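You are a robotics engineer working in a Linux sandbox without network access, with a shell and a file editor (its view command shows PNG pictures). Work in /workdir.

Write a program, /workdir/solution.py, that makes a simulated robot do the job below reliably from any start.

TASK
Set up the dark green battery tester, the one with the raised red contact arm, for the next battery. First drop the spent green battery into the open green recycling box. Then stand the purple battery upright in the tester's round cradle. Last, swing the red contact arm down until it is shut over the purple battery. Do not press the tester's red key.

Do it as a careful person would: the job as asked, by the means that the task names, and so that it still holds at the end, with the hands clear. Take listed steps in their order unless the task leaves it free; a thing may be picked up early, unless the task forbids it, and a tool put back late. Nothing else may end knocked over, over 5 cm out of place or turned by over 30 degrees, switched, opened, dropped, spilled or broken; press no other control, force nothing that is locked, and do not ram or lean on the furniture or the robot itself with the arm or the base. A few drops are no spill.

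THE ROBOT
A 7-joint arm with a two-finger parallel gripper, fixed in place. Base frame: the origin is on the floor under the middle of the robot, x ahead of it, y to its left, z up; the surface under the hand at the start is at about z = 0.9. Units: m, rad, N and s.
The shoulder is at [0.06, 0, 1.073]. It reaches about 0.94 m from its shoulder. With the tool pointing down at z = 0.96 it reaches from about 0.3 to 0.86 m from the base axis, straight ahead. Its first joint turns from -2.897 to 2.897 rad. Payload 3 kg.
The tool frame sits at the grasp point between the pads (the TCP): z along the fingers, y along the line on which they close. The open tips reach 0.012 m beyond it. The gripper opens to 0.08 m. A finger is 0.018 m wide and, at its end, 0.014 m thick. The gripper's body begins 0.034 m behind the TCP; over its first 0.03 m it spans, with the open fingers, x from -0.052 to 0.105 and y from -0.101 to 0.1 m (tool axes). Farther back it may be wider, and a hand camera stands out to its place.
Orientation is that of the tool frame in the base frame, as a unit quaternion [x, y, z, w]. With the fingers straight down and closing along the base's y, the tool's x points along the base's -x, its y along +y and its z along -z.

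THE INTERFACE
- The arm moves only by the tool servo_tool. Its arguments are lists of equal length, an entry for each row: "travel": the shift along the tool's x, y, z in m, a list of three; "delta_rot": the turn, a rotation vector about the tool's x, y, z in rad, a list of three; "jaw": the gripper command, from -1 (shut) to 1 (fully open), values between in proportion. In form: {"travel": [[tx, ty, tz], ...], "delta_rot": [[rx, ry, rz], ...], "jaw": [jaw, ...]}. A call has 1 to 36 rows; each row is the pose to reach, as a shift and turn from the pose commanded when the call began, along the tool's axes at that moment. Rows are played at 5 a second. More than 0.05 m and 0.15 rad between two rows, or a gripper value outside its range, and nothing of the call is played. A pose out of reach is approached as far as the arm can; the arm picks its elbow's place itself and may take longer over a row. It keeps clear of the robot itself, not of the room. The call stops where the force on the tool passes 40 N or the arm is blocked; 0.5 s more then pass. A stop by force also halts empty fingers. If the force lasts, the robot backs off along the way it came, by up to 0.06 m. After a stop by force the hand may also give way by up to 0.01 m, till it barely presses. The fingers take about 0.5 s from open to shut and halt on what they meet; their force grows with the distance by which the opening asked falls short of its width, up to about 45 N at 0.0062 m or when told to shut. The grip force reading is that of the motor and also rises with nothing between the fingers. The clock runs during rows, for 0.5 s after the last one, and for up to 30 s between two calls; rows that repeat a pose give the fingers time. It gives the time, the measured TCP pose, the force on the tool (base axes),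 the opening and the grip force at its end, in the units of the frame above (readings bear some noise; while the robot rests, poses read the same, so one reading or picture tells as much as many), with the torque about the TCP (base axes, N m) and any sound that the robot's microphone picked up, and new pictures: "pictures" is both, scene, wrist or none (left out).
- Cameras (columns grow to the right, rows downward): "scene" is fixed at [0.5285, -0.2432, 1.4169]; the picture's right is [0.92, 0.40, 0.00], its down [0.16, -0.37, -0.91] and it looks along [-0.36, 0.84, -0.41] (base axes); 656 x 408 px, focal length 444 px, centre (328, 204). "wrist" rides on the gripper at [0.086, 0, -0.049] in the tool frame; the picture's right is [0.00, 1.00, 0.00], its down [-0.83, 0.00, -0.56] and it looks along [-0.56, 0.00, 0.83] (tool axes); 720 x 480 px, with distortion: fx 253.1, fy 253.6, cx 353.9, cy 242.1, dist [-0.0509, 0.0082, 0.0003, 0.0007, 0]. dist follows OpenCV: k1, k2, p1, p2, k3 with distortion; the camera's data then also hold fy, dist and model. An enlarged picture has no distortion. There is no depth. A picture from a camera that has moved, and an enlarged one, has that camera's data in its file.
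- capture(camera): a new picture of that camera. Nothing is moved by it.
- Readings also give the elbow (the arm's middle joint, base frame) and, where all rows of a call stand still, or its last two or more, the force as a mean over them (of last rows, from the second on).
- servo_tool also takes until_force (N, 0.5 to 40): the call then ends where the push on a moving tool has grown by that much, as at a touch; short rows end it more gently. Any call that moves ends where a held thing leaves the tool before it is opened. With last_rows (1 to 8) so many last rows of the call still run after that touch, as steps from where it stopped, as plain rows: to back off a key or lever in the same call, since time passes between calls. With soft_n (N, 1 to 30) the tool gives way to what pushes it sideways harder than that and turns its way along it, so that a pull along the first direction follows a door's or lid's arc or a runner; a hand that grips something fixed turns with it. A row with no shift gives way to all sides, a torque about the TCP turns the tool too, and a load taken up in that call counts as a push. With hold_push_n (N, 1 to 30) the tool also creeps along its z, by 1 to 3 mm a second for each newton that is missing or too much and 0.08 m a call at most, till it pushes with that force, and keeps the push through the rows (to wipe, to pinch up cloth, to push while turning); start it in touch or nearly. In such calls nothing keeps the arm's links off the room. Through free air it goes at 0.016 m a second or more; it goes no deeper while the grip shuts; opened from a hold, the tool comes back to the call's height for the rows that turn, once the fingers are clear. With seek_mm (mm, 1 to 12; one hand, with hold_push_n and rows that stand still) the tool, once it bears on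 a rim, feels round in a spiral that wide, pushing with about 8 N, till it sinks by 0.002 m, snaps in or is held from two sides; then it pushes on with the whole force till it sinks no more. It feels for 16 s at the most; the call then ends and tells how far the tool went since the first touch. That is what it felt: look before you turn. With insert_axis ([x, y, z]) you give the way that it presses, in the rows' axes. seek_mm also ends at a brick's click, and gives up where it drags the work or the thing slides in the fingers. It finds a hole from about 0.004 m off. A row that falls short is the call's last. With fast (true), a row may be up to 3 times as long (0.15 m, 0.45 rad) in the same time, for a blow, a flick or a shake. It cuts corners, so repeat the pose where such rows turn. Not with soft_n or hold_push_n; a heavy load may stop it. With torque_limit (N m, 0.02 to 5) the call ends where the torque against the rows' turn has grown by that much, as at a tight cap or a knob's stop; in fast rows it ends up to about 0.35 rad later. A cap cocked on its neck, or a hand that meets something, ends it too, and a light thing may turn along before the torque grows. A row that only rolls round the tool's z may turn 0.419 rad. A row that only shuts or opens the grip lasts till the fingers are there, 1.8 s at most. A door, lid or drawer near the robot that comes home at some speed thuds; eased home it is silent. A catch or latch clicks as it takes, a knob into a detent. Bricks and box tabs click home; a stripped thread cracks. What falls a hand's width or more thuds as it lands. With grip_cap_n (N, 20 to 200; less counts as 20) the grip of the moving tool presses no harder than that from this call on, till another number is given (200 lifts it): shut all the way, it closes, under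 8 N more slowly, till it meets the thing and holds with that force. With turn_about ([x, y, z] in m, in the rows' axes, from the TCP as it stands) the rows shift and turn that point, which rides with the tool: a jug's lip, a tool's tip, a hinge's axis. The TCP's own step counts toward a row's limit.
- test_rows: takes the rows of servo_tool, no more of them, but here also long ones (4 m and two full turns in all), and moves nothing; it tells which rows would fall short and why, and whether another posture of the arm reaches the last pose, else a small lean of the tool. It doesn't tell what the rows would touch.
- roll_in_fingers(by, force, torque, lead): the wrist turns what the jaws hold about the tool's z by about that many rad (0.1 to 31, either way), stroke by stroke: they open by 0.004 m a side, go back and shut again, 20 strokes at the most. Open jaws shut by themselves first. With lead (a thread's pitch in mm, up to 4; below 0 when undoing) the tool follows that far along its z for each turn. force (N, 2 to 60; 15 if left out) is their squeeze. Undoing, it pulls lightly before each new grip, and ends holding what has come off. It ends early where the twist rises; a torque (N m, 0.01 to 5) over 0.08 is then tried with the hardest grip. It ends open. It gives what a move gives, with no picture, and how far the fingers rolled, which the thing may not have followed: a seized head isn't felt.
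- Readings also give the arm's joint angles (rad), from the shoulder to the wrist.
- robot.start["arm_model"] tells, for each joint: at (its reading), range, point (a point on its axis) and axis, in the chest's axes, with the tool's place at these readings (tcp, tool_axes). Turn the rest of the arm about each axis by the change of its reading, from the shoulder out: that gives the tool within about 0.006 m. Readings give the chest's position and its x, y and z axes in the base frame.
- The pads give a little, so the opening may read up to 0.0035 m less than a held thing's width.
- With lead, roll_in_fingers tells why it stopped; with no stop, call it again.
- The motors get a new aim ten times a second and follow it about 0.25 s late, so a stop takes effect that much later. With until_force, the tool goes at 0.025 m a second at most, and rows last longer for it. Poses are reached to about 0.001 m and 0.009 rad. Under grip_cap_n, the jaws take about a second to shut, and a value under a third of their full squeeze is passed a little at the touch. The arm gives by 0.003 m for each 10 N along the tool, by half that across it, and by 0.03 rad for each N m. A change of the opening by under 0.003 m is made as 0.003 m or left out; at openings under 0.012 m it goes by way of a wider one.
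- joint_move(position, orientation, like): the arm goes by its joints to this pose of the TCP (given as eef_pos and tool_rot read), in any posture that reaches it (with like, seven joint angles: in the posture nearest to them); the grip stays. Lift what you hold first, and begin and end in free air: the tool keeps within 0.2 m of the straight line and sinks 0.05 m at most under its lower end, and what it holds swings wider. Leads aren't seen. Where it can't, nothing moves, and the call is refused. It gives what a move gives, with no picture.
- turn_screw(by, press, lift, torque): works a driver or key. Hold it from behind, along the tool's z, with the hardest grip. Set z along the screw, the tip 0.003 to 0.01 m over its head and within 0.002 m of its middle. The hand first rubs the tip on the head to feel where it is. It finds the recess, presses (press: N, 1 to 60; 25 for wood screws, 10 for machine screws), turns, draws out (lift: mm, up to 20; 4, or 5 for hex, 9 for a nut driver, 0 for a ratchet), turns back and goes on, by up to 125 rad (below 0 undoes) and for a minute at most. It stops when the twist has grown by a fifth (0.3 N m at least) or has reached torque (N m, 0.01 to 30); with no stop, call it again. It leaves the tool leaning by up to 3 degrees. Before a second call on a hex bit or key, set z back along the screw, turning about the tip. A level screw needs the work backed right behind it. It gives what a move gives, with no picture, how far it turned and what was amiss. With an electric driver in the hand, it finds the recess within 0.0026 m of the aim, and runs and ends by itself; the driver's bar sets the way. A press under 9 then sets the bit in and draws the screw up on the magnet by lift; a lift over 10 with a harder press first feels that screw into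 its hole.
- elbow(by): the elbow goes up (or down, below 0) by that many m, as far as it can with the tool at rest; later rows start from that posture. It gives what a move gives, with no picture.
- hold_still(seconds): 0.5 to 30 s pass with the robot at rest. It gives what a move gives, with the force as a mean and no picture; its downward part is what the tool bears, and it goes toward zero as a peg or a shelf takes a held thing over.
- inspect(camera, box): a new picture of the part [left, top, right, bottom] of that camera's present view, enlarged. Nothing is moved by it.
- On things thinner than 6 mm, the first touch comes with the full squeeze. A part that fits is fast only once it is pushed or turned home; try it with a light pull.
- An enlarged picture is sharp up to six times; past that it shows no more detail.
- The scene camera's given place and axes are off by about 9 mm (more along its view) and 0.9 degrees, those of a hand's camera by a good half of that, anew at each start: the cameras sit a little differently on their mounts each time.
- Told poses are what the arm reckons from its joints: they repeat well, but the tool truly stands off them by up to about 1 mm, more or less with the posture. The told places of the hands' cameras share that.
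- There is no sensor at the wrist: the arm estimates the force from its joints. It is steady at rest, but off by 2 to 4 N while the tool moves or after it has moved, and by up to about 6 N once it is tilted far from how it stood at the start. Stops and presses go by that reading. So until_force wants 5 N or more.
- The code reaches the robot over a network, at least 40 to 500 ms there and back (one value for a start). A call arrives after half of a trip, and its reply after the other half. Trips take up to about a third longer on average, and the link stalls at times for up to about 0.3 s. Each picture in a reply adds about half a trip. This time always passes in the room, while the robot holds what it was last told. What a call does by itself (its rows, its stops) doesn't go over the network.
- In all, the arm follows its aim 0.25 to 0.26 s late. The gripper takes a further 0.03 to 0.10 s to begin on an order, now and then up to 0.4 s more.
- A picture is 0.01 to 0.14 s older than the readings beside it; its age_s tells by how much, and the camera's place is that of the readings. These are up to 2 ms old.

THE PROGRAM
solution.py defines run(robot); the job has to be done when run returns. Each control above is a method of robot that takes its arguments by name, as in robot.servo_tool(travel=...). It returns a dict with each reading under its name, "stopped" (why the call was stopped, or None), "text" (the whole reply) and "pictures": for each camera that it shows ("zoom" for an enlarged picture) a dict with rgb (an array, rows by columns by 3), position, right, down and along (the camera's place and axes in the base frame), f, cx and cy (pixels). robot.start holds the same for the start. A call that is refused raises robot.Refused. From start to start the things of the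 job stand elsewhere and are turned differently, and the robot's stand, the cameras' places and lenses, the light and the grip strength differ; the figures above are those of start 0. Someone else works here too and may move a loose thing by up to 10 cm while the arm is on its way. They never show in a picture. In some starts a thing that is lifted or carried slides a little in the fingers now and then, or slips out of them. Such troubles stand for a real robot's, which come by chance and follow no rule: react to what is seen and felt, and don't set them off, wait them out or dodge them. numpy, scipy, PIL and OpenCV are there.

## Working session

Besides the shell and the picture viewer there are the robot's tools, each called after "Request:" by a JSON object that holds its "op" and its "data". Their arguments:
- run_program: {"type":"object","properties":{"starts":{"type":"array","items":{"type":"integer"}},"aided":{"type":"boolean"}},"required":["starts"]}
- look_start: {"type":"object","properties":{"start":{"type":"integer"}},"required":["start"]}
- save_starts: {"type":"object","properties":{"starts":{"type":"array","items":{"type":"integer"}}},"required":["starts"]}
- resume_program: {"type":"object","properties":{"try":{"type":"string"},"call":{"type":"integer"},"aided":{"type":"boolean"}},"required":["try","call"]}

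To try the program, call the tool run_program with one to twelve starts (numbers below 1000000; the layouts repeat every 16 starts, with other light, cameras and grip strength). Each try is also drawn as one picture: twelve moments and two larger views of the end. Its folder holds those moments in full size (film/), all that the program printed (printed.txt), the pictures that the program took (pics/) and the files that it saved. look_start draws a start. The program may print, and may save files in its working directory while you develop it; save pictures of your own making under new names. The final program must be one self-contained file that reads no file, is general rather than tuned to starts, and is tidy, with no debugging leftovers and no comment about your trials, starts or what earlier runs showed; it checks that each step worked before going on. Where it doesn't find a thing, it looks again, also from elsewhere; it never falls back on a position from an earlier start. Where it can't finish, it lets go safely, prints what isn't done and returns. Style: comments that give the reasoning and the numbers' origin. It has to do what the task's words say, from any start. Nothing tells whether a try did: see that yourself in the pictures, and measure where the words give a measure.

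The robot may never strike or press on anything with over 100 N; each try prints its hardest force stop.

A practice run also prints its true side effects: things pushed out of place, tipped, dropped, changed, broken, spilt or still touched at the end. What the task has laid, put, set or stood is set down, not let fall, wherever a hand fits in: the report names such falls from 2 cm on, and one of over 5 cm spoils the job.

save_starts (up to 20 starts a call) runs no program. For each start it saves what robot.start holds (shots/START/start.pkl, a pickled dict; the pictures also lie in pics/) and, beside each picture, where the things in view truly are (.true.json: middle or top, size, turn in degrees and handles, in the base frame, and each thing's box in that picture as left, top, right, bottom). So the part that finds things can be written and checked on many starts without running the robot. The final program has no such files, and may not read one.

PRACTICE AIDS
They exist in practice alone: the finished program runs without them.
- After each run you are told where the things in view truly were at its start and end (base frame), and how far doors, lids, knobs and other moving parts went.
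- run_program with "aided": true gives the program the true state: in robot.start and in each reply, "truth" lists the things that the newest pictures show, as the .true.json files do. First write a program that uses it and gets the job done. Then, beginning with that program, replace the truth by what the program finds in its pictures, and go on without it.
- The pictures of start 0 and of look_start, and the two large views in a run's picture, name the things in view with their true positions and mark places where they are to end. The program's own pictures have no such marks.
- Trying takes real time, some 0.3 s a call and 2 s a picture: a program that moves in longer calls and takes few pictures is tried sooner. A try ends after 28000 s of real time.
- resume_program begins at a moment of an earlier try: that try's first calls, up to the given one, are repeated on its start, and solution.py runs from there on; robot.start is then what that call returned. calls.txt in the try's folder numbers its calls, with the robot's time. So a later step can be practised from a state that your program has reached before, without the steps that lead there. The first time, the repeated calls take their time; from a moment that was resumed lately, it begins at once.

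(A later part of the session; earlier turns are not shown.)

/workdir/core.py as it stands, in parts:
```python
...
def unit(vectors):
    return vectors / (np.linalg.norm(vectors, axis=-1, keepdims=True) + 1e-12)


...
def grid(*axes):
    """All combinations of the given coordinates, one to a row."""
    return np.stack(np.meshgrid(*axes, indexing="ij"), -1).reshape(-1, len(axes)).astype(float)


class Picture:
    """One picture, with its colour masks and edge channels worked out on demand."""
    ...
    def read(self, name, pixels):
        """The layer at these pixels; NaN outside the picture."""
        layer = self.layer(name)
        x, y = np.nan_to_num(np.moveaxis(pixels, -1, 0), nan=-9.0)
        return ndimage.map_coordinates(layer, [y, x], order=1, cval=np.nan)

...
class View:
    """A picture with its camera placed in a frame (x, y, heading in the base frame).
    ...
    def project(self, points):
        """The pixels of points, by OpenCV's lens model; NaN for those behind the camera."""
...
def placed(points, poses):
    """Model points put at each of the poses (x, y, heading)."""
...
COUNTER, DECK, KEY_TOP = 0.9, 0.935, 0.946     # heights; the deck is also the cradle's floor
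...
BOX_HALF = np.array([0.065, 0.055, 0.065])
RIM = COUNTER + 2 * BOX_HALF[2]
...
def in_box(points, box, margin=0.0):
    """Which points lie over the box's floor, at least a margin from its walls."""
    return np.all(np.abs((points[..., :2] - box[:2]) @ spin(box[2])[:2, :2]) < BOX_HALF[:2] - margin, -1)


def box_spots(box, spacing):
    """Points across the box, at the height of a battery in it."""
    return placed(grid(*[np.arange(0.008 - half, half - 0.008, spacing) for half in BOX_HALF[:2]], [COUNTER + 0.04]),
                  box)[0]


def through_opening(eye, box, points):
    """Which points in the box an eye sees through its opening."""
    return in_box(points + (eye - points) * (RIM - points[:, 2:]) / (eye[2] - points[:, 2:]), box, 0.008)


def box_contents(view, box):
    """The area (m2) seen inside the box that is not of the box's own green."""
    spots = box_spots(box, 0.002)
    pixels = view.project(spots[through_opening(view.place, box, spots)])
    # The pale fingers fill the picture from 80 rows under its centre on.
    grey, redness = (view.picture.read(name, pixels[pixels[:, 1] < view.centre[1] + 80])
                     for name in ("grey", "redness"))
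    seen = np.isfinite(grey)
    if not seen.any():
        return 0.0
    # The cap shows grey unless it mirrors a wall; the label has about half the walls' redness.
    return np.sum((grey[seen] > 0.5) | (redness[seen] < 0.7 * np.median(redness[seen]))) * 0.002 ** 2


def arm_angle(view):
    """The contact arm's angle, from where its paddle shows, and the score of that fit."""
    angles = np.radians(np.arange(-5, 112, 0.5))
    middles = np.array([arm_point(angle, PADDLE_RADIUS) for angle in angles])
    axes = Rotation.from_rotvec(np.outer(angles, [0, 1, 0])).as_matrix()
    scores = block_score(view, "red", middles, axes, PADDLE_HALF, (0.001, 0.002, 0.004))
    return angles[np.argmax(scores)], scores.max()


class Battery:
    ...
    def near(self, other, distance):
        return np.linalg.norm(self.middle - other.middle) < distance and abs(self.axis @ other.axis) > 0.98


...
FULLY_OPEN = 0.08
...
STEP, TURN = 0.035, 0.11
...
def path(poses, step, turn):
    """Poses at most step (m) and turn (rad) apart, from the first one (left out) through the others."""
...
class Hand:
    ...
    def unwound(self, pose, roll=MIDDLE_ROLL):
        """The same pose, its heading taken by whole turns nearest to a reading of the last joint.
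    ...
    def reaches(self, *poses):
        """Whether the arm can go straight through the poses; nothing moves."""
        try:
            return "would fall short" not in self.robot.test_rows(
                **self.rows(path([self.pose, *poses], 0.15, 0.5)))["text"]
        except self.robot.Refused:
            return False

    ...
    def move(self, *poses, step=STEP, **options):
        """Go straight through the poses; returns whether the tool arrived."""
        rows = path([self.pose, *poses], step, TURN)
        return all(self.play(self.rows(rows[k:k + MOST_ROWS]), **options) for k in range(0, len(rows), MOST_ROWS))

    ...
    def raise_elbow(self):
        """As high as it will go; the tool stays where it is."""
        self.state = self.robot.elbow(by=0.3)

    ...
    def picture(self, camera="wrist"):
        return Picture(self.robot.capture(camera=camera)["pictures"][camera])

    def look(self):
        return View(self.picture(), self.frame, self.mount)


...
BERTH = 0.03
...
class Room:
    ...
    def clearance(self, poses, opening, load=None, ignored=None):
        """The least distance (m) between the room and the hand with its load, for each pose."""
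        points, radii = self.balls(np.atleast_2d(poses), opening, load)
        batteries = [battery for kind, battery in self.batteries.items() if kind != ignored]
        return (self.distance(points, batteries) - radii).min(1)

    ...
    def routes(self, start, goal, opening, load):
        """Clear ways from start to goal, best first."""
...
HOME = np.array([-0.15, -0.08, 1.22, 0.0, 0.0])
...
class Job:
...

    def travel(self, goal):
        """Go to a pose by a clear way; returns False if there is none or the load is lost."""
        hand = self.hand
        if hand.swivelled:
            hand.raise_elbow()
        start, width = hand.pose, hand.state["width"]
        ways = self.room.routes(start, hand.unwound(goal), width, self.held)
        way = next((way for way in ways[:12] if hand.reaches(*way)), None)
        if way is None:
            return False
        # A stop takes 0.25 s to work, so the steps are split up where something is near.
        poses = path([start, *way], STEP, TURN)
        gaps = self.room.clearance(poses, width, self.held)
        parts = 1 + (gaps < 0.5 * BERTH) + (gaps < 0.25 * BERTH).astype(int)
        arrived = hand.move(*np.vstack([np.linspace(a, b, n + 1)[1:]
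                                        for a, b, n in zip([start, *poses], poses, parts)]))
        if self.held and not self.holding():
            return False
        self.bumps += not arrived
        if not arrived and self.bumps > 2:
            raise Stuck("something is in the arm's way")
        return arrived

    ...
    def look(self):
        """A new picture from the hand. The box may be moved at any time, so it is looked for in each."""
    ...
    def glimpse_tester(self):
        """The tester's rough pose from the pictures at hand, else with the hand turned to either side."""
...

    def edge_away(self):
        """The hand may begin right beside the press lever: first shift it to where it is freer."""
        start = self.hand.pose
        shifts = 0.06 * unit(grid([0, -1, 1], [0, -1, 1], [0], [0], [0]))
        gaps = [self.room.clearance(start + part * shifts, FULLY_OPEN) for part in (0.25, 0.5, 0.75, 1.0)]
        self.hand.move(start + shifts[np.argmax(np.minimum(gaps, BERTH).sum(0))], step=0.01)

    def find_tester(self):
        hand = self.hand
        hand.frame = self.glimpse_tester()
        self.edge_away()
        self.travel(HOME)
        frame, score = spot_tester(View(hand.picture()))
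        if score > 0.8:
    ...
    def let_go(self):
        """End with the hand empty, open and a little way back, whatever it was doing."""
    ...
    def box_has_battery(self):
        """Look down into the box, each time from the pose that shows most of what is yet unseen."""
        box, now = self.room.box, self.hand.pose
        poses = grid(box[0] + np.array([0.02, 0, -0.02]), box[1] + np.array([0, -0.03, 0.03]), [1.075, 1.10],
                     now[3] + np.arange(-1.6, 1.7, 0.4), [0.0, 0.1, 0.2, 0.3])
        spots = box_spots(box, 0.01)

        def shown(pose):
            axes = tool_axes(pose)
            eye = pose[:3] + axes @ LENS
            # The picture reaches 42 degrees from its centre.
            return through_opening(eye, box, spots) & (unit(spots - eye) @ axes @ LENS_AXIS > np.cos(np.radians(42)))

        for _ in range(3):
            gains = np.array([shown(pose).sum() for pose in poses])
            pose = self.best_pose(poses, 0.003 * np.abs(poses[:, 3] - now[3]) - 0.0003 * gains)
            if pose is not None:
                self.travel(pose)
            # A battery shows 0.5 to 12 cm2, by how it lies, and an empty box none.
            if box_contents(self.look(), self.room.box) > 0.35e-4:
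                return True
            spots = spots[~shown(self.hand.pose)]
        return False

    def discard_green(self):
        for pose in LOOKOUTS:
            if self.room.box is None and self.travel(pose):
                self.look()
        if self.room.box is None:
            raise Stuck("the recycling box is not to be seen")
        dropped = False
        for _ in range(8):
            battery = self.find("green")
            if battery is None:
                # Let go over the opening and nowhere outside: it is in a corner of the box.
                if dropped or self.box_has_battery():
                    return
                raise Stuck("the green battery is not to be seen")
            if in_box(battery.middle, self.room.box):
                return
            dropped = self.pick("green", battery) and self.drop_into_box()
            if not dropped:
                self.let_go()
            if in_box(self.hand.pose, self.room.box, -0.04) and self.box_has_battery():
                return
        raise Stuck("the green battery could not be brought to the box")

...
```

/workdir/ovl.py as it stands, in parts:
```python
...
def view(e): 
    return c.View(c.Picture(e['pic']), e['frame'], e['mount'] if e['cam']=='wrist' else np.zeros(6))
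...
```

```bash
cd /workdir && python3 - <<'E'
import re
p='src/60_job.py'; s=open(p).read()
s=s.replace('''    def travel(self, goal):
        """Go to a pose by a clear way; returns False if there is none or the load is lost."""
        hand = self.hand
        if hand.swivelled:
            hand.raise_elbow()
        start, width = hand.pose, hand.state["width"]
        ways = self.room.routes(start, hand.unwound(goal), width, self.held)
        way = next((way for way in ways[:12] if hand.reaches(*way)), None)
        if way is None:
            return False
        # A stop takes 0.25 s to work, so the steps are split up where something is near.
        poses = path([start, *way], STEP, TURN)
''','''    def travel(self, goal, shift=0.0):
        """Go to a pose by a clear way, after a first shift; returns False if there is none or the load is lost."""
        hand = self.hand
        if hand.swivelled:
            hand.raise_elbow()
        start, width = hand.pose, hand.state["width"]
        lead = [start + shift] if np.any(shift) else []
        ways = self.room.routes(start + shift, hand.unwound(goal), width, self.held)
        way = next((way for way in ways[:12] if hand.reaches(*lead, *way)), None)
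        if way is None:
            return False
        # A stop takes 0.25 s to work, so the steps are split up where something is near.
        poses = path([start, *lead, *way], STEP, TURN)
''')
s=s.replace('''    def edge_away(self):
        """The hand may begin right beside the press lever: first shift it to where it is freer."""
        start = self.hand.pose
        shifts = 0.06 * unit(grid([0, -1, 1], [0, -1, 1], [0], [0], [0]))
        gaps = [self.room.clearance(start + part * shifts, FULLY_OPEN) for part in (0.25, 0.5, 0.75, 1.0)]
        self.hand.move(start + shifts[np.argmax(np.minimum(gaps, BERTH).sum(0))], step=0.01)

    def find_tester(self):
        hand = self.hand
        hand.frame = self.glimpse_tester()
        self.edge_away()
        self.travel(HOME)
''','''    def leave_start(self):
        """The hand may begin between the press lever and the mast of the arm's stand. It first shifts
        to where it is freest, of the places from which the arm can go on."""
        shifts = 0.06 * unit(grid([0, -1, 1], [0, -1, 1], [0], [0], [0]))
        gaps = np.minimum([self.room.clearance(self.hand.pose + part * shifts, FULLY_OPEN)
                           for part in (0.25, 0.5, 0.75, 1.0)], BERTH)
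        for k in np.argsort(-gaps.sum(0), kind="stable"):
            # The first shift is none at all; no other may lead into a tighter place than that.
            if gaps[:, k].min() > min(gaps[0, 0], BERTH / 2) - 0.004 and self.travel(HOME, shifts[k]):
                return

    def find_tester(self):
        hand = self.hand
        hand.frame = self.glimpse_tester()
        self.leave_start()
''')
s=s.replace('''            if not dropped:
                self.let_go()
            if in_box(self.hand.pose, self.room.box, -0.04) and self.box_has_battery():
                return
''','''            if not dropped:
                self.let_go()
            elif self.box_has_battery():
                return
''')
s=s.replace("spots = box_spots(box, 0.01)\n","spots = box_spots(box, 0.01).reshape(-1, 3)\n")
s=s.replace('''            # A battery shows 0.5 to 12 cm2, by how it lies, and an empty box none.
            if box_contents(self.look(), self.room.box) > 0.35e-4:''','''            # A battery shows 1 cm2 or more, by how it lies; the grain in a dark box up to 0.2 cm2.
            if box_contents(self.look(), self.room.box) > 0.5e-4:''')
open(p,'w').write(s)
p='src/30_things.py'; s=open(p).read()
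a=s.index('def box_spots'); b=s.index('def arm_angle')
s=s[:a]+'''def box_spots(box, spacing):
    """Rows and columns of points across the box, at the height of a battery in it."""
    along, across = (np.arange(0.008 - half, half - 0.008, spacing) for half in BOX_HALF[:2])
    return placed(grid(along, across, [COUNTER + 0.04]), box)[0].reshape(len(along), len(across), 3)


def through_opening(eye, box, points):
    """Which points in the box an eye sees through its opening."""
    return in_box(points + (eye - points) * (RIM - points[..., 2:]) / (eye[2] - points[..., 2:]), box, 0.008)


def box_contents(view, box):
    """The area (m2) of the largest patch seen inside the box that is not of the box's own green."""
    spots = box_spots(box, 0.002)
    pixels = view.project(spots)
    grey, redness = (view.picture.read(name, pixels) for name in ("grey", "redness"))
    # The pale fingers fill the picture from 80 rows under its centre on.
    seen = through_opening(view.place, box, spots) & np.isfinite(grey) & (pixels[..., 1] < view.centre[1] + 80)
    if not seen.any():
        return 0.0
    # The cap shows grey unless it mirrors a wall; the label has about half the walls' redness.
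    patches, _ = ndimage.label(seen & ((grey > 0.5) | (redness < 0.7 * np.median(redness[seen]))))
    return np.bincount(patches.ravel())[1:].max(initial=0) * 0.002 ** 2


'''+s[b:]
open(p,'w').write(s)
E
./build.sh dev; cat > t_box2.py <<'E'
import pickle
from core import *
S=pickle.load(open('boxset.pkl','rb'))
print(sorted([(round(float(box_contents(View(Picture(s['pic']),s['frame'],s['mount']),s['box']))*1e4,1),int(s['vis'])) for s in S if not s['held']])[:30])
E
python3 t_box2.py
cp core.py solution.py; cat devtail.py >> solution.py; cat >> solution.py <<'E'
def _run(robot):
    job=Job(robot)
    job.hand.frame=job.glimpse_tester(); job.leave_start()
    print(np.round(job.hand.pose,2), np.round(job.hand.state['joint angles'],1))
E
```

```text
[(0.0, -1), (0.0, -1), (0.0, -1), (0.0, 19), (0.0, 25), (0.0, 33), (0.0, 43), (0.0, 43), (0.0, 48), (0.0, 56), (0.0, 58), (0.0, 58), (0.1, -1), (0.1, 48), (0.2, -1), (0.2, 43), (0.2, 48), (0.9, 16), (0.9, 23), (1.1, 0), (1.1, 22), (1.2, 1), (1.2, 16), (1.3, 10), (1.5, 14), (1.6, 18), (1.7, 11), (1.7, 19), (1.9, 5), (1.9, 11)]
```

Request:
{"op": "run_program", "data": {"starts": [3018,362,154,42,122,106,13,20], "aided": true}}

```text
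start 3018: the program ran to its end; ended at 21 s after 72 calls; force stops 0; side effects: none; picture: runs/026_start3018/film.png
truly, at the start (base frame, m): battery middle [0.16, 0.618, 0.965], turned -90.0 degrees; battery recycling box middle [0.157, 0.77, 0.965], turned -2.0 degrees; battery middle [0.418, 0.326, 0.93], turned 58.0 degrees; battery cradle top [0.16, 0.618, 0.935], turned 0.0 degrees; battery tester contact arm middle [0.16, 0.674, 1.052], turned to 105.0 degrees (shut 0.0, open 105.0); soap press lever middle [-0.08, 0.54, 1.217], turned to -0.0 degrees (shut 0.0, open 55.0); soap press ram middle [-0.08, 0.578, 1.051], slid to 0.0 (shut 0.0, open 0.037); soap press punch middle [-0.08, 0.578, 1.001], slid to -0.0 (shut 0.0, open 0.01); engraver start key middle [-0.34, 0.518, 0.977], slid to -0.0 (shut 0.0, open 0.003); soap bar middle [-0.033, 0.378, 0.913], turned 0.0 degrees; engraver quill middle [-0.35, 0.578, 1.014], slid to -0.0 (shut 0.0, open 0.006); engraver head middle [-0.35, 0.639, 1.067], slid to 0.1 (shut -0.05, open 0.105); door plate middle [-0.37, 0.368, 0.901], turned 0.0 degrees; engraver guard middle [-0.45, 0.605, 1.071], turned to -0.0 degrees (shut 0.0, open 95.0); soap bar middle [0.077, 0.378, 0.913], turned 0.0 degrees; duster middle [-0.117, 0.809, 1.309], its own corners [[-0.225, 0.802, 1.238], [-0.016, 0.799, 1.242], [-0.016, 0.817, 1.24], [-0.223, 0.82, 1.242]], 13% lying open
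truly, at the end (base frame, m): battery middle [0.16, 0.618, 0.965], turned -90.0 degrees; battery recycling box middle [0.157, 0.77, 0.965], turned -2.0 degrees; battery middle [0.418, 0.326, 0.93], turned 58.0 degrees; battery cradle top [0.16, 0.618, 0.935], turned 0.0 degrees; battery tester contact arm middle [0.16, 0.674, 1.052], turned to 105.0 degrees (shut 0.0, open 105.0); soap press lever middle [-0.08, 0.54, 1.217], turned to -0.0 degrees (shut 0.0, open 55.0); soap press ram middle [-0.08, 0.578, 1.051], slid to 0.0 (shut 0.0, open 0.037); soap press punch middle [-0.08, 0.578, 1.001], slid to -0.0 (shut 0.0, open 0.01); engraver start key middle [-0.34, 0.518, 0.977], slid to -0.0 (shut 0.0, open 0.003); soap bar middle [-0.033, 0.378, 0.913], turned 0.0 degrees; engraver quill middle [-0.35, 0.578, 1.014], slid to -0.0 (shut 0.0, open 0.006); engraver head middle [-0.35, 0.639, 1.067], slid to 0.1 (shut -0.05, open 0.105); door plate middle [-0.37, 0.368, 0.901], turned 0.0 degrees; engraver guard middle [-0.45, 0.605, 1.071], turned to -0.0 degrees (shut 0.0, open 95.0); soap bar middle [0.077, 0.378, 0.913], turned 0.0 degrees; duster middle [-0.117, 0.809, 1.309], its own corners [[-0.225, 0.802, 1.238], [-0.016, 0.799, 1.242], [-0.016, 0.817, 1.24], [-0.223, 0.82, 1.242]], 13% lying open
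truly, parts that move: battery tester contact arm turns from 0 (shut) to 105 (open) degrees: 105 at the start, 105 to 105 on the way, 105 at the end; soap press lever turns from 0 (shut) to 55 (open) degrees: -0 at the start, -0 to -0 on the way, -0 at the end; soap press ram slides from 0 (shut) to 37 (open) mm: 0 at the start, 0 to 0 on the way, 0 at the end; soap press punch slides from 0 (shut) to 10 (open) mm: -0 at the start, -0 to -0 on the way, -0 at the end; engraver start key slides from 0 (shut) to 3 (open) mm: -0 at the start, -0 to -0 on the way, -0 at the end; engraver quill slides from 0 (shut) to 6 (open) mm: -0 at the start, -0 to -0 on the way, -0 at the end; engraver head slides from -50 (shut) to 105 (open) mm: 100 at the start, 100 to 100 on the way, 100 at the end; engraver guard turns from 0 (shut) to 95 (open) degrees: -0 at the start, -0 to -0 on the way, -0 at the end
[-0.25  0.33  1.22 -1.57 -0.  ] [ 1.1 -0.6  0.8  2.1  0.4  1.5  1.7]

start 362: the program ran to its end; ended at 15 s after 4 calls; force stops 0; side effects: none; picture: runs/026_start362/film.png
truly, at the start (base frame, m): battery middle [0.16, 0.618, 0.965], turned -90.0 degrees; battery recycling box middle [0.157, 0.77, 0.965], turned -2.0 degrees; battery middle [0.418, 0.326, 0.93], turned 58.0 degrees; battery cradle top [0.16, 0.618, 0.935], turned 0.0 degrees; battery tester contact arm middle [0.16, 0.674, 1.052], turned to 105.0 degrees (shut 0.0, open 105.0); soap press lever middle [-0.08, 0.54, 1.217], turned to -0.0 degrees (shut 0.0, open 55.0); soap press ram middle [-0.08, 0.578, 1.051], slid to 0.0 (shut 0.0, open 0.037); soap press punch middle [-0.08, 0.578, 1.001], slid to -0.0 (shut 0.0, open 0.01); soap bar middle [-0.033, 0.378, 0.913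], turned 0.0 degrees; engraver start key middle [-0.34, 0.518, 0.977], slid to -0.0 (shut 0.0, open 0.003); engraver head middle [-0.35, 0.639, 1.067], slid to 0.1 (shut -0.05, open 0.105); duster middle [-0.117, 0.809, 1.309], its own corners [[-0.225, 0.802, 1.238], [-0.016, 0.799, 1.242], [-0.016, 0.817, 1.24], [-0.223, 0.82, 1.242]], 13% lying open; soap bar middle [0.077, 0.378, 0.913], turned 0.0 degrees; engraver guard middle [-0.45, 0.605, 1.071], turned to -0.0 degrees (shut 0.0, open 95.0)
truly, at the end (base frame, m): battery middle [0.16, 0.618, 0.965], turned -90.0 degrees; battery recycling box middle [0.157, 0.77, 0.965], turned -2.0 degrees; battery middle [0.418, 0.326, 0.93], turned 58.0 degrees; battery cradle top [0.16, 0.618, 0.935], turned 0.0 degrees; battery tester contact arm middle [0.16, 0.674, 1.052], turned to 105.0 degrees (shut 0.0, open 105.0); battery test key middle [0.24, 0.59, 0.942], slid to -0.0 (shut 0.0, open 0.003); light bulb middle [0.42, 0.518, 0.956], turned -90.0 degrees; soap press lever middle [-0.08, 0.54, 1.217], turned to -0.0 degrees (shut 0.0, open 55.0); soap bar middle [0.077, 0.378, 0.913], turned 0.0 degrees; light bulb middle [0.5, 0.518, 0.956], turned -90.0 degrees; soap press ram middle [-0.08, 0.578, 1.051], slid to 0.0 (shut 0.0, open 0.037); soap press punch middle [-0.08, 0.578, 1.001], slid to -0.0 (shut 0.0, open 0.01); soap bar middle [-0.033, 0.378, 0.913], turned 0.0 degrees; light bulb middle [0.58, 0.518, 0.956], turned -90.0 degrees; bulb test key middle [0.545, 0.633, 0.957], slid to -0.0 (shut 0.0, open 0.003)
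truly, parts that move: battery tester contact arm turns from 0 (shut) to 105 (open) degrees: 105 at the start, 105 to 105 on the way, 105 at the end; soap press lever turns from 0 (shut) to 55 (open) degrees: -0 at the start, -0 to -0 on the way, -0 at the end; soap press ram slides from 0 (shut) to 37 (open) mm: 0 at the start, 0 to 0 on the way, 0 at the end; soap press punch slides from 0 (shut) to 10 (open) mm: -0 at the start, -0 to -0 on the way, -0 at the end; engraver start key slides from 0 (shut) to 3 (open) mm: -0 at the start, -0 to -0 on the way, -0 at the end; engraver head slides from -50 (shut) to 105 (open) mm: 100 at the start, 100 to 100 on the way, 100 at the end; engraver guard turns from 0 (shut) to 95 (open) degrees: -0 at the start, -0 to -0 on the way, -0 at the end; battery test key slides from 0 (shut) to 3 (open) mm: -0 at the start, -0 to -0 on the way, -0 at the end
[-0.15 -0.08  1.22 -0.   -0.  ] [-0.4  0.7  2.   1.9 -0.6  1.6  0.1]

start 154: the program ran to its end; ended at 17 s after 4 calls; force stops 0; side effects: none; picture: runs/026_start154/film.png
truly, at the start (base frame, m): battery middle [0.16, 0.618, 0.965], turned -90.0 degrees; battery recycling box middle [0.157, 0.77, 0.965], turned -2.0 degrees; battery middle [0.418, 0.326, 0.93], turned 58.0 degrees; battery cradle top [0.16, 0.618, 0.935], turned 0.0 degrees; battery tester contact arm middle [0.16, 0.674, 1.052], turned to 105.0 degrees (shut 0.0, open 105.0); soap press lever middle [-0.08, 0.54, 1.217], turned to -0.0 degrees (shut 0.0, open 55.0); soap press ram middle [-0.08, 0.578, 1.051], slid to 0.0 (shut 0.0, open 0.037); soap press punch middle [-0.08, 0.578, 1.001], slid to -0.0 (shut 0.0, open 0.01); duster middle [-0.117, 0.809, 1.309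], its own corners [[-0.225, 0.802, 1.238], [-0.016, 0.799, 1.242], [-0.016, 0.817, 1.24], [-0.223, 0.82, 1.242]], 13% lying open; engraver head middle [-0.35, 0.639, 1.067], slid to 0.1 (shut -0.05, open 0.105); engraver start key middle [-0.34, 0.518, 0.977], slid to -0.0 (shut 0.0, open 0.003); engraver guard middle [-0.45, 0.605, 1.071], turned to -0.0 degrees (shut 0.0, open 95.0); soap bar middle [-0.033, 0.378, 0.913], turned 0.0 degrees; duster middle [-0.378, 0.809, 1.309], its own corners [[-0.484, 0.801, 1.233], [-0.28, 0.799, 1.247], [-0.279, 0.818, 1.237], [-0.485, 0.812, 1.249]], 13% lying open
truly, at the end (base frame, m): battery middle [0.16, 0.618, 0.965], turned -90.0 degrees; battery recycling box middle [0.157, 0.77, 0.965], turned -2.0 degrees; battery middle [0.418, 0.326, 0.93], turned 58.0 degrees; battery cradle top [0.16, 0.618, 0.935], turned 0.0 degrees; battery tester contact arm middle [0.16, 0.674, 1.052], turned to 105.0 degrees (shut 0.0, open 105.0); battery test key middle [0.24, 0.59, 0.942], slid to -0.0 (shut 0.0, open 0.003); soap press lever middle [-0.08, 0.54, 1.217], turned to -0.0 degrees (shut 0.0, open 55.0); light bulb middle [0.42, 0.518, 0.956], turned -90.0 degrees; soap bar middle [0.077, 0.378, 0.913], turned 0.0 degrees; soap press ram middle [-0.08, 0.578, 1.051], slid to 0.0 (shut 0.0, open 0.037); light bulb middle [0.5, 0.518, 0.956], turned -90.0 degrees; soap press punch middle [-0.08, 0.578, 1.001], slid to -0.0 (shut 0.0, open 0.01); soap bar middle [-0.033, 0.378, 0.913], turned 0.0 degrees; light bulb middle [0.58, 0.518, 0.956], turned -90.0 degrees; bulb test key middle [0.545, 0.633, 0.957], slid to -0.0 (shut 0.0, open 0.003)
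truly, parts that move: battery tester contact arm turns from 0 (shut) to 105 (open) degrees: 105 at the start, 105 to 105 on the way, 105 at the end; soap press lever turns from 0 (shut) to 55 (open) degrees: -0 at the start, -0 to -0 on the way, -0 at the end; soap press ram slides from 0 (shut) to 37 (open) mm: 0 at the start, 0 to 0 on the way, 0 at the end; soap press punch slides from 0 (shut) to 10 (open) mm: -0 at the start, -0 to -0 on the way, -0 at the end; engraver head slides from -50 (shut) to 105 (open) mm: 100 at the start, 100 to 100 on the way, 100 at the end; engraver start key slides from 0 (shut) to 3 (open) mm: -0 at the start, -0 to -0 on the way, -0 at the end; engraver guard turns from 0 (shut) to 95 (open) degrees: -0 at the start, -0 to -0 on the way, -0 at the end; battery test key slides from 0 (shut) to 3 (open) mm: -0 at the start, -0 to -0 on the way, -0 at the end
[-0.15 -0.08  1.22 -0.    0.  ] [-0.4  0.6  2.   1.8 -0.6  1.6  0.1]

start 42: the program ran to its end; ended at 14 s after 3 calls; force stops 1, the hardest at 53 N; side effects: soap press lever is still touched; picture: runs/026_start42/film.png
truly, at the start (base frame, m): battery middle [0.16, 0.618, 0.965], turned -90.0 degrees; battery recycling box middle [0.157, 0.77, 0.965], turned -2.0 degrees; battery middle [0.418, 0.326, 0.93], turned 58.0 degrees; battery cradle top [0.16, 0.618, 0.935], turned 0.0 degrees; battery tester contact arm middle [0.16, 0.674, 1.052], turned to 105.0 degrees (shut 0.0, open 105.0); soap press lever middle [-0.08, 0.54, 1.217], turned to -0.0 degrees (shut 0.0, open 55.0); soap press ram middle [-0.08, 0.578, 1.051], slid to 0.0 (shut 0.0, open 0.037); soap press punch middle [-0.08, 0.578, 1.001], slid to -0.0 (shut 0.0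, open 0.01); duster middle [-0.117, 0.809, 1.309], its own corners [[-0.225, 0.802, 1.238], [-0.016, 0.799, 1.242], [-0.016, 0.817, 1.24], [-0.223, 0.82, 1.242]], 13% lying open; engraver head middle [-0.35, 0.639, 1.067], slid to 0.1 (shut -0.05, open 0.105); engraver start key middle [-0.34, 0.518, 0.977], slid to -0.0 (shut 0.0, open 0.003); soap bar middle [-0.033, 0.378, 0.913], turned 0.0 degrees; engraver guard middle [-0.45, 0.605, 1.071], turned to -0.0 degrees (shut 0.0, open 95.0); duster middle [-0.378, 0.809, 1.309], its own corners [[-0.484, 0.801, 1.233], [-0.28, 0.799, 1.247], [-0.279, 0.818, 1.237], [-0.485, 0.812, 1.249]], 13% lying open; soap bar middle [0.077, 0.378, 0.913], turned 0.0 degrees; door plate middle [-0.37, 0.368, 0.901], turned 0.0 degrees
truly, at the end (base frame, m): battery middle [0.16, 0.618, 0.965], turned -90.0 degrees; battery recycling box middle [0.157, 0.77, 0.965], turned -2.0 degrees; battery middle [0.418, 0.326, 0.93], turned 58.0 degrees; battery cradle top [0.16, 0.618, 0.935], turned 0.0 degrees; battery tester contact arm middle [0.16, 0.674, 1.052], turned to 105.0 degrees (shut 0.0, open 105.0); soap press lever middle [-0.08, 0.54, 1.217], turned to -0.0 degrees (shut 0.0, open 55.0); soap press ram middle [-0.08, 0.578, 1.051], slid to 0.0 (shut 0.0, open 0.037); soap press punch middle [-0.08, 0.578, 1.001], slid to -0.0 (shut 0.0, open 0.01); duster middle [-0.117, 0.809, 1.309], its own corners [[-0.225, 0.802, 1.238], [-0.016, 0.799, 1.242], [-0.016, 0.817, 1.24], [-0.223, 0.82, 1.242]], 13% lying open; engraver head middle [-0.35, 0.639, 1.067], slid to 0.1 (shut -0.05, open 0.105); engraver start key middle [-0.34, 0.518, 0.977], slid to -0.0 (shut 0.0, open 0.003); soap bar middle [-0.033, 0.378, 0.913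], turned 0.0 degrees; engraver guard middle [-0.45, 0.605, 1.071], turned to -0.0 degrees (shut 0.0, open 95.0); duster middle [-0.378, 0.809, 1.309], its own corners [[-0.484, 0.801, 1.233], [-0.28, 0.799, 1.247], [-0.279, 0.818, 1.237], [-0.485, 0.812, 1.249]], 13% lying open; soap bar middle [0.077, 0.378, 0.913], turned 0.0 degrees; battery test key middle [0.24, 0.59, 0.942], slid to -0.0 (shut 0.0, open 0.003)
truly, parts that move: battery tester contact arm turns from 0 (shut) to 105 (open) degrees: 105 at the start, 105 to 105 on the way, 105 at the end; soap press lever turns from 0 (shut) to 55 (open) degrees: -0 at the start, -0 to -0 on the way, -0 at the end; soap press ram slides from 0 (shut) to 37 (open) mm: 0 at the start, 0 to 0 on the way, 0 at the end; soap press punch slides from 0 (shut) to 10 (open) mm: -0 at the start, -0 to -0 on the way, -0 at the end; engraver head slides from -50 (shut) to 105 (open) mm: 100 at the start, 100 to 100 on the way, 100 at the end; engraver start key slides from 0 (shut) to 3 (open) mm: -0 at the start, -0 to -0 on the way, -0 at the end; engraver guard turns from 0 (shut) to 95 (open) degrees: -0 at the start, -0 to -0 on the way, -0 at the end; battery test key slides from 0 (shut) to 3 (open) mm: -0 at the start, -0 to -0 on the way, -0 at the end
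[-0.08  0.26  1.22 -1.65  0.1 ] [ 1.9  0.   0.   1.6 -0.1  1.5  2. ]

start 122: the program ran to its end; ended at 5 s after 2 calls; force stops 0; side effects: none; picture: runs/026_start122/film.png
truly, at the start (base frame, m): battery middle [0.16, 0.618, 0.965], turned -90.0 degrees; battery recycling box middle [0.157, 0.77, 0.965], turned -2.0 degrees; battery middle [0.418, 0.326, 0.93], turned 58.0 degrees; battery cradle top [0.16, 0.618, 0.935], turned 0.0 degrees; battery tester contact arm middle [0.16, 0.674, 1.052], turned to 105.0 degrees (shut 0.0, open 105.0); soap press lever middle [-0.08, 0.54, 1.217], turned to -0.0 degrees (shut 0.0, open 55.0); soap press ram middle [-0.08, 0.578, 1.051], slid to 0.0 (shut 0.0, open 0.037); soap press punch middle [-0.08, 0.578, 1.001], slid to -0.0 (shut 0.0, open 0.01); soap bar middle [-0.033, 0.378, 0.913], turned 0.0 degrees; soap bar middle [0.077, 0.378, 0.913], turned 0.0 degrees; engraver start key middle [-0.34, 0.518, 0.977], slid to -0.0 (shut 0.0, open 0.003); engraver head middle [-0.35, 0.639, 1.067], slid to 0.1 (shut -0.05, open 0.105); duster middle [-0.117, 0.809, 1.309], its own corners [[-0.225, 0.802, 1.238], [-0.016, 0.799, 1.242], [-0.016, 0.817, 1.24], [-0.223, 0.82, 1.242]], 13% lying open
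truly, at the end (base frame, m): battery middle [0.16, 0.618, 0.965], turned -90.0 degrees; battery recycling box middle [0.157, 0.77, 0.965], turned -2.0 degrees; battery middle [0.418, 0.326, 0.93], turned 58.0 degrees; battery cradle top [0.16, 0.618, 0.935], turned 0.0 degrees; battery tester contact arm middle [0.16, 0.674, 1.052], turned to 105.0 degrees (shut 0.0, open 105.0); battery test key middle [0.24, 0.59, 0.942], slid to -0.0 (shut 0.0, open 0.003); light bulb middle [0.42, 0.518, 0.956], turned -90.0 degrees; soap press lever middle [-0.08, 0.54, 1.217], turned to -0.0 degrees (shut 0.0, open 55.0); soap bar middle [0.077, 0.378, 0.913], turned 0.0 degrees; soap press ram middle [-0.08, 0.578, 1.051], slid to 0.0 (shut 0.0, open 0.037); light bulb middle [0.5, 0.518, 0.956], turned -90.0 degrees; soap press punch middle [-0.08, 0.578, 1.001], slid to -0.0 (shut 0.0, open 0.01); soap bar middle [-0.033, 0.378, 0.913], turned 0.0 degrees; light bulb middle [0.58, 0.518, 0.956], turned -90.0 degrees; bulb test key middle [0.545, 0.633, 0.957], slid to -0.0 (shut 0.0, open 0.003); wax pot middle [0.073, 0.724, 1.545], turned -1.0 degrees
truly, parts that move: battery tester contact arm turns from 0 (shut) to 105 (open) degrees: 105 at the start, 105 to 105 on the way, 105 at the end; soap press lever turns from 0 (shut) to 55 (open) degrees: -0 at the start, -0 to -0 on the way, -0 at the end; soap press ram slides from 0 (shut) to 37 (open) mm: 0 at the start, 0 to 0 on the way, 0 at the end; soap press punch slides from 0 (shut) to 10 (open) mm: -0 at the start, -0 to -0 on the way, -0 at the end; engraver start key slides from 0 (shut) to 3 (open) mm: -0 at the start, -0 to -0 on the way, -0 at the end; engraver head slides from -50 (shut) to 105 (open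) mm: 100 at the start, 100 to 100 on the way, 100 at the end; battery test key slides from 0 (shut) to 3 (open) mm: -0 at the start, -0 to -0 on the way, -0 at the end; bulb test key slides from 0 (shut) to 3 (open) mm: -0 at the start, -0 to -0 on the way, -0 at the end
[-0.15 -0.08  1.22  0.   -0.  ] [ 1.4 -0.2 -0.2  1.9 -0.   1.4 -0.3]

start 106: the program ran to its end; ended at 5 s after 2 calls; force stops 0; side effects: none; picture: runs/026_start106/film.png
truly, at the start (base frame, m): battery middle [0.16, 0.618, 0.965], turned -90.0 degrees; battery recycling box middle [0.157, 0.77, 0.965], turned -2.0 degrees; battery middle [0.418, 0.326, 0.93], turned 58.0 degrees; battery cradle top [0.16, 0.618, 0.935], turned 0.0 degrees; battery tester contact arm middle [0.16, 0.674, 1.052], turned to 105.0 degrees (shut 0.0, open 105.0); soap press lever middle [-0.08, 0.54, 1.217], turned to -0.0 degrees (shut 0.0, open 55.0); soap press ram middle [-0.08, 0.578, 1.051], slid to 0.0 (shut 0.0, open 0.037); soap press punch middle [-0.08, 0.578, 1.001], slid to -0.0 (shut 0.0, open 0.01); duster middle [-0.117, 0.809, 1.309], its own corners [[-0.225, 0.802, 1.238], [-0.016, 0.799, 1.242], [-0.016, 0.817, 1.24], [-0.223, 0.82, 1.242]], 13% lying open; soap bar middle [-0.033, 0.378, 0.913], turned 0.0 degrees; soap bar middle [0.077, 0.378, 0.913], turned 0.0 degrees; battery test key middle [0.24, 0.59, 0.942], slid to -0.0 (shut 0.0, open 0.003); engraver head middle [-0.35, 0.639, 1.067], slid to 0.1 (shut -0.05, open 0.105); engraver quill middle [-0.35, 0.578, 1.014], slid to -0.0 (shut 0.0, open 0.006)
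truly, at the end (base frame, m): battery middle [0.16, 0.618, 0.965], turned -90.0 degrees; battery recycling box middle [0.157, 0.77, 0.965], turned -2.0 degrees; battery middle [0.418, 0.326, 0.93], turned 58.0 degrees; battery cradle top [0.16, 0.618, 0.935], turned 0.0 degrees; battery tester contact arm middle [0.16, 0.674, 1.052], turned to 105.0 degrees (shut 0.0, open 105.0); battery test key middle [0.24, 0.59, 0.942], slid to -0.0 (shut 0.0, open 0.003); light bulb middle [0.42, 0.518, 0.956], turned -90.0 degrees; soap press lever middle [-0.08, 0.54, 1.217], turned to -0.0 degrees (shut 0.0, open 55.0); soap bar middle [0.077, 0.378, 0.913], turned 0.0 degrees; soap press ram middle [-0.08, 0.578, 1.051], slid to 0.0 (shut 0.0, open 0.037); light bulb middle [0.5, 0.518, 0.956], turned -90.0 degrees; soap press punch middle [-0.08, 0.578, 1.001], slid to -0.0 (shut 0.0, open 0.01); soap bar middle [-0.033, 0.378, 0.913], turned 0.0 degrees; light bulb middle [0.58, 0.518, 0.956], turned -90.0 degrees; bulb test key middle [0.545, 0.633, 0.957], slid to -0.0 (shut 0.0, open 0.003)
truly, parts that move: battery tester contact arm turns from 0 (shut) to 105 (open) degrees: 105 at the start, 105 to 105 on the way, 105 at the end; soap press lever turns from 0 (shut) to 55 (open) degrees: -0 at the start, -0 to -0 on the way, -0 at the end; soap press ram slides from 0 (shut) to 37 (open) mm: 0 at the start, 0 to 0 on the way, 0 at the end; soap press punch slides from 0 (shut) to 10 (open) mm: -0 at the start, -0 to -0 on the way, -0 at the end; battery test key slides from 0 (shut) to 3 (open) mm: -0 at the start, -0 to -0 on the way, -0 at the end; engraver head slides from -50 (shut) to 105 (open) mm: 100 at the start, 100 to 100 on the way, 100 at the end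; engraver quill slides from 0 (shut) to 6 (open) mm: -0 at the start, -0 to -0 on the way, -0 at the end; bulb test key slides from 0 (shut) to 3 (open) mm: -0 at the start, -0 to -0 on the way, -0 at the end
[-0.15 -0.08  1.22  0.01 -0.  ] [ 1.1 -0.2  0.1  1.9  0.   1.4 -0.4]

start 13: the program ran to its end; ended at 3 s after 2 calls; force stops 0; side effects: none; picture: runs/026_start13/film.png
truly, at the start (base frame, m): battery middle [0.267, 0.536, 0.965], turned -135.0 degrees; battery recycling box middle [0.481, 0.528, 0.965], turned 34.0 degrees; battery middle [0.128, 0.308, 0.93], turned 2.0 degrees; battery cradle top [0.267, 0.536, 0.935], turned -45.0 degrees; battery tester contact arm middle [0.307, 0.576, 1.052], turned to 105.0 degrees (shut 0.0, open 105.0); soap press lever middle [0.042, 0.65, 1.217], turned to -0.0 degrees (shut 0.0, open 55.0); soap press ram middle [0.069, 0.677, 1.051], slid to 0.0 (shut 0.0, open 0.037); soap press punch middle [0.069, 0.677, 1.001], slid to -0.0 (shut 0.0, open 0.01); soap bar middle [-0.016, 0.479, 0.913], turned -45.0 degrees; soap bar middle [-0.093, 0.557, 0.913], turned -45.0 degrees; battery test key middle [0.304, 0.46, 0.942], slid to -0.0 (shut 0.0, open 0.003); duster middle [0.206, 0.867, 1.309], its own corners [[0.125, 0.938, 1.238], [0.271, 0.789, 1.242], [0.284, 0.801, 1.24], [0.139, 0.95, 1.242]], 13% lying open
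truly, at the end (base frame, m): battery middle [0.267, 0.536, 0.965], turned -135.0 degrees; battery recycling box middle [0.481, 0.528, 0.965], turned 34.0 degrees; battery middle [0.128, 0.308, 0.93], turned 2.0 degrees; battery cradle top [0.267, 0.536, 0.935], turned -45.0 degrees; battery tester contact arm middle [0.307, 0.576, 1.052], turned to 105.0 degrees (shut 0.0, open 105.0); battery test key middle [0.304, 0.46, 0.942], slid to -0.0 (shut 0.0, open 0.003); light bulb middle [0.38, 0.282, 0.956], turned -135.0 degrees; soap press lever middle [0.042, 0.65, 1.217], turned to -0.0 degrees (shut 0.0, open 55.0); light bulb middle [0.437, 0.225, 0.956], turned -135.0 degrees; soap press ram middle [0.069, 0.677, 1.051], slid to 0.0 (shut 0.0, open 0.037); soap bar middle [-0.016, 0.479, 0.913], turned -45.0 degrees; soap press punch middle [0.069, 0.677, 1.001], slid to -0.0 (shut 0.0, open 0.01); light bulb middle [0.494, 0.168, 0.956], turned -135.0 degrees; bulb test key middle [0.55, 0.274, 0.957], slid to -0.0 (shut 0.0, open 0.003)
truly, parts that move: battery tester contact arm turns from 0 (shut) to 105 (open) degrees: 105 at the start, 105 to 105 on the way, 105 at the end; soap press lever turns from 0 (shut) to 55 (open) degrees: -0 at the start, -0 to -0 on the way, -0 at the end; soap press ram slides from 0 (shut) to 37 (open) mm: 0 at the start, 0 to 0 on the way, 0 at the end; soap press punch slides from 0 (shut) to 10 (open) mm: -0 at the start, -0 to -0 on the way, -0 at the end; battery test key slides from 0 (shut) to 3 (open) mm: -0 at the start, -0 to -0 on the way, -0 at the end; bulb test key slides from 0 (shut) to 3 (open) mm: -0 at the start, -0 to -0 on the way, -0 at the end
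[-0.15 -0.08  1.22  0.   -0.01] [ 0.9 -0.5  0.2  2.2  0.1  1.5  0.4]

start 20: the program ran to its end; ended at 4 s after 2 calls; force stops 0; side effects: none; picture: runs/026_start20/film.png
truly, at the start (base frame, m): battery middle [0.267, 0.536, 0.965], turned -135.0 degrees; battery recycling box middle [0.492, 0.53, 0.965], turned -45.0 degrees; battery middle [0.303, 0.129, 0.93], turned -66.0 degrees; battery cradle top [0.267, 0.536, 0.935], turned -45.0 degrees; battery tester contact arm middle [0.307, 0.576, 1.052], turned to 105.0 degrees (shut 0.0, open 105.0); soap press lever middle [0.042, 0.65, 1.217], turned to -0.0 degrees (shut 0.0, open 55.0); soap press ram middle [0.069, 0.677, 1.051], slid to 0.0 (shut 0.0, open 0.037); soap press punch middle [0.069, 0.677, 1.001], slid to -0.0 (shut 0.0, open 0.01); soap bar middle [-0.028, 0.491, 0.913], turned -45.0 degrees; soap bar middle [0.05, 0.414, 0.913], turned -45.0 degrees; duster middle [0.207, 0.867, 1.309], its own corners [[0.125, 0.938, 1.238], [0.271, 0.789, 1.242], [0.284, 0.801, 1.24], [0.139, 0.95, 1.242]], 13% lying open
truly, at the end (base frame, m): battery middle [0.267, 0.536, 0.965], turned -135.0 degrees; battery recycling box middle [0.492, 0.53, 0.965], turned -45.0 degrees; battery middle [0.303, 0.129, 0.93], turned -66.0 degrees; battery cradle top [0.267, 0.536, 0.935], turned -45.0 degrees; battery tester contact arm middle [0.307, 0.576, 1.052], turned to 105.0 degrees (shut 0.0, open 105.0); battery test key middle [0.304, 0.46, 0.942], slid to -0.0 (shut 0.0, open 0.003); soap press lever middle [0.042, 0.65, 1.217], turned to -0.0 degrees (shut 0.0, open 55.0); light bulb middle [0.38, 0.281, 0.956], turned -135.0 degrees; soap bar middle [0.05,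 0.414, 0.913], turned -45.0 degrees; soap press ram middle [0.069, 0.677, 1.051], slid to 0.0 (shut 0.0, open 0.037); light bulb middle [0.437, 0.225, 0.956], turned -135.0 degrees; soap press punch middle [0.069, 0.677, 1.001], slid to -0.0 (shut 0.0, open 0.01); soap bar middle [-0.028, 0.491, 0.913], turned -45.0 degrees; light bulb middle [0.494, 0.168, 0.956], turned -135.0 degrees
truly, parts that move: battery tester contact arm turns from 0 (shut) to 105 (open) degrees: 105 at the start, 105 to 105 on the way, 105 at the end; soap press lever turns from 0 (shut) to 55 (open) degrees: -0 at the start, -0 to -0 on the way, -0 at the end; soap press ram slides from 0 (shut) to 37 (open) mm: 0 at the start, 0 to 0 on the way, 0 at the end; soap press punch slides from 0 (shut) to 10 (open) mm: -0 at the start, -0 to -0 on the way, -0 at the end; battery test key slides from 0 (shut) to 3 (open) mm: -0 at the start, -0 to -0 on the way, -0 at the end
[-0.15 -0.08  1.22  0.   -0.  ] [ 2.  -0.6 -0.6  2.1 -0.3  1.5  0.8]
```

```bash
cd /workdir && cut -c1-260 runs/026_start42/log.txt; cut -c1-210 runs/026_start3018/log.txt | grep -v "#[0-9]* test" ; grep "test" runs/026_start3018/log.txt | sed -n '1,4p;20,24p;50,54p' | cut -c1-200; sed -n 5,12p runs/016_start42/log.txt | cut -c1-200
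```

```text
>glimpse_tester
  =spot_tester ([0.1565 0.621 1.564], 0.843) (0.0s)
  =spot_tester ([0.1674 0.6265 1.566], 0.6385) (0.0s)
=glimpse_tester [0.1565 0.621 1.564] (0.1s)
>leave_start
  >travel [-0.15 -0.08 1.22 0 0] [0.06 0 0 0 0]
  =travel False (6.9s)
  >travel [-0.15 -0.08 1.22 0 0] [0 0 0 0 0]
    #1 test row 1 (row 1: the arm would meet the robot's body; short by 0.005 m and 0.017 rad; another posture of 
  =travel False (2.4s)
  >travel [-0.15 -0.08 1.22 0 0] [0 -0.06 0 0 0]
    #3 servo r35 t 13.5 [-0.0782 0.2596 1.218 -1.65 0.0979] F [-2.1 3.2 -0.6] w 0.0799 g 0 q [1.9 0 0 1.6 -0.1 1.5 2] STOP stopped in row 5: the force on the tool passed its limit at 53 N (the  stops so far: 1, the hardest at 53 N
  =travel False (2.5s)
>glimpse_tester
  =spot_tester ([0.8419 0.4551 4.931], 0.5587) (0.0s)
  =spot_tester ([0.1639 0.6281 1.569], 0.9918) (0.0s)
=glimpse_tester [0.1639 0.6281 1.569] (0.1s)
>leave_start
  >travel [-0.15 -0.08 1.22 0 0] [-0.06 0 0 0 0]
    #1 elbow r0 t 1 [-0.2529 0.3348 1.221 -1.569 -0] F [-1 1.2 1.2] w 0.0801 g 0 q [1 -0.6 0.8 2.1 0.5 1.6 1.7]  out of reach, approached as far as the arm can: row 1
  =travel False (0.7s)
  >travel [-0.15 -0.08 1.22 0 0] [-0.0424 0.0424 0 0 0]
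    #14 elbow r0 t 4.4 [-0.2528 0.3348 1.221 -1.569 -0] F [-0.5 3.1 1.9] w 0.0801 g 0 q [1.1 -0.6 0.8 2.1 0.4 1.5 1.7]  out of reach, approached as far as the arm can: row 1
  =travel False (0.7s)
  >travel [-0.15 -0.08 1.22 0 0] [0.0424 0.0424 0 0 0]
    #25 elbow r0 t 7.5 [-0.2529 0.3348 1.221 -1.569 -0] F [-0.4 3.1 1.9] w 0.0801 g 0 q [1.1 -0.6 0.8 2.1 0.4 1.5 1.7]  out of reach, approached as far as the arm can: row 1
  =travel False (2.1s)
  >travel [-0.15 -0.08 1.22 0 0] [0 0 0 0 0]
    #36 elbow r0 t 12 [-0.2529 0.3348 1.221 -1.569 -0] F [-0.4 3.1 1.9] w 0.0801 g 0.2 q [1.1 -0.6 0.8 2.1 0.4 1.5 1.7]  out of reach, approached as far as the arm can: row 1
  =travel False (0.7s)
  >travel [-0.15 -0.08 1.22 0 0] [0.06 0 0 0 0]
    #49 elbow r0 t 15.4 [-0.2529 0.3348 1.221 -1.569 -0] F [-0.4 3.2 1.8] w 0.0801 g 0.1 q [1.1 -0.6 0.8 2.1 0.4 1.5 1.7]  out of reach, approached as far as the arm can: row 1
  =travel False (0.7s)
  >travel [-0.15 -0.08 1.22 0 0] [-0.0424 -0.0424 0 0 0]
    #60 elbow r0 t 18.6 [-0.2529 0.3348 1.221 -1.569 -0] F [-0.4 3.2 1.8] w 0.0801 g 0 q [1.1 -0.6 0.8 2.1 0.4 1.5 1.7]  out of reach, approached as far as the arm can: row 1
  =travel False (0.7s)
>glimpse_tester
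  =spot_tester ([0.8419 0.4551 4.931], 0.5587) (0.0s)
  =spot_tester ([0.1639 0.6281 1.569], 0.9918) (0.0s)
=glimpse_tester [0.1639 0.6281 1.569] (0.1s)
    #18 test row 6, 8, 9, 10, 11 (row 6: the arm would meet the robot's body; short by 0.016 m and 0.244 rad; anoth
    #19 test row 4, 5, 6, 7, 8, 9 (row 4: the arm would meet the robot's body; short by 0.028 m and 0.0 rad; anothe
    #20 test row 2, 3, 4, 5, 6, 7 (row 2: the arm would meet the robot's body; short by 0.143 m and 0.0 rad; anothe
    #21 test row 2, 3, 4, 5, 6, 7, 8 (row 2: the arm would meet the robot's body; short by 0.143 m and 0.0 rad; ano
    #22 test row 2, 3, 4, 5, 6, 7, 8 (row 2: the arm would meet the robot's body; short by 0.143 m and 0.0 rad; ano
    #51 test row 3, 5, 6, 7, 8 (row 3: the arm would meet the robot's body; short by 0.012 m and 0.0 rad; another p
    #52 test row 6, 7, 8, 9, 10 (row 6: the arm would meet the robot's body; short by 0.004 m and 0.052 rad; anothe
    #53 test row 4, 5, 6, 7, 8, 9 (row 4: the arm would meet the robot's body; short by 0.012 m and 0.0 rad; anothe
    #54 test row 4, 5, 6, 7, 8, 9 (row 4: the arm would meet the robot's body; short by 0.02 m and 0.0 rad; another
    #55 test row 2, 3, 4, 5, 6, 7 (row 2: the arm would meet the robot's body; short by 0.053 m and 0.0 rad; anothe
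  =glimpse_tester [0.1565 0.621 1.564] (0.1s)
  >edge_away
    #1 servo r6 t 1.9 [-0.077 0.3377 1.221 -1.564 0.002] F [-1.6 -0.8 0] w 0.0799 g 0.1 q [1.9 0.1 0.1 1.5 -0 1.5 2]  
  >travel [-0.15 -0.08 1.22 0 0]
    #2 test row 2, 3, 4, 5, 6, 7, 8, 9, 10, 11 (row 2: the arm would meet the robot's body; short by 0.068 m and 0
    #3 test row 2, 5 (row 2: the arm would meet the robot's body; short by 0.035 m and 0.227 rad; another posture 
    #5 servo r30 t 12 [-0.1495 -0.0803 1.22 -0.002 -0.0028] F [-0.4 0.3 -0.4] w 0.0799 g 0 q [1.2 -0.2 0 1.9 -0 1.4 -0.3]  
  =travel True (2.9s)
```

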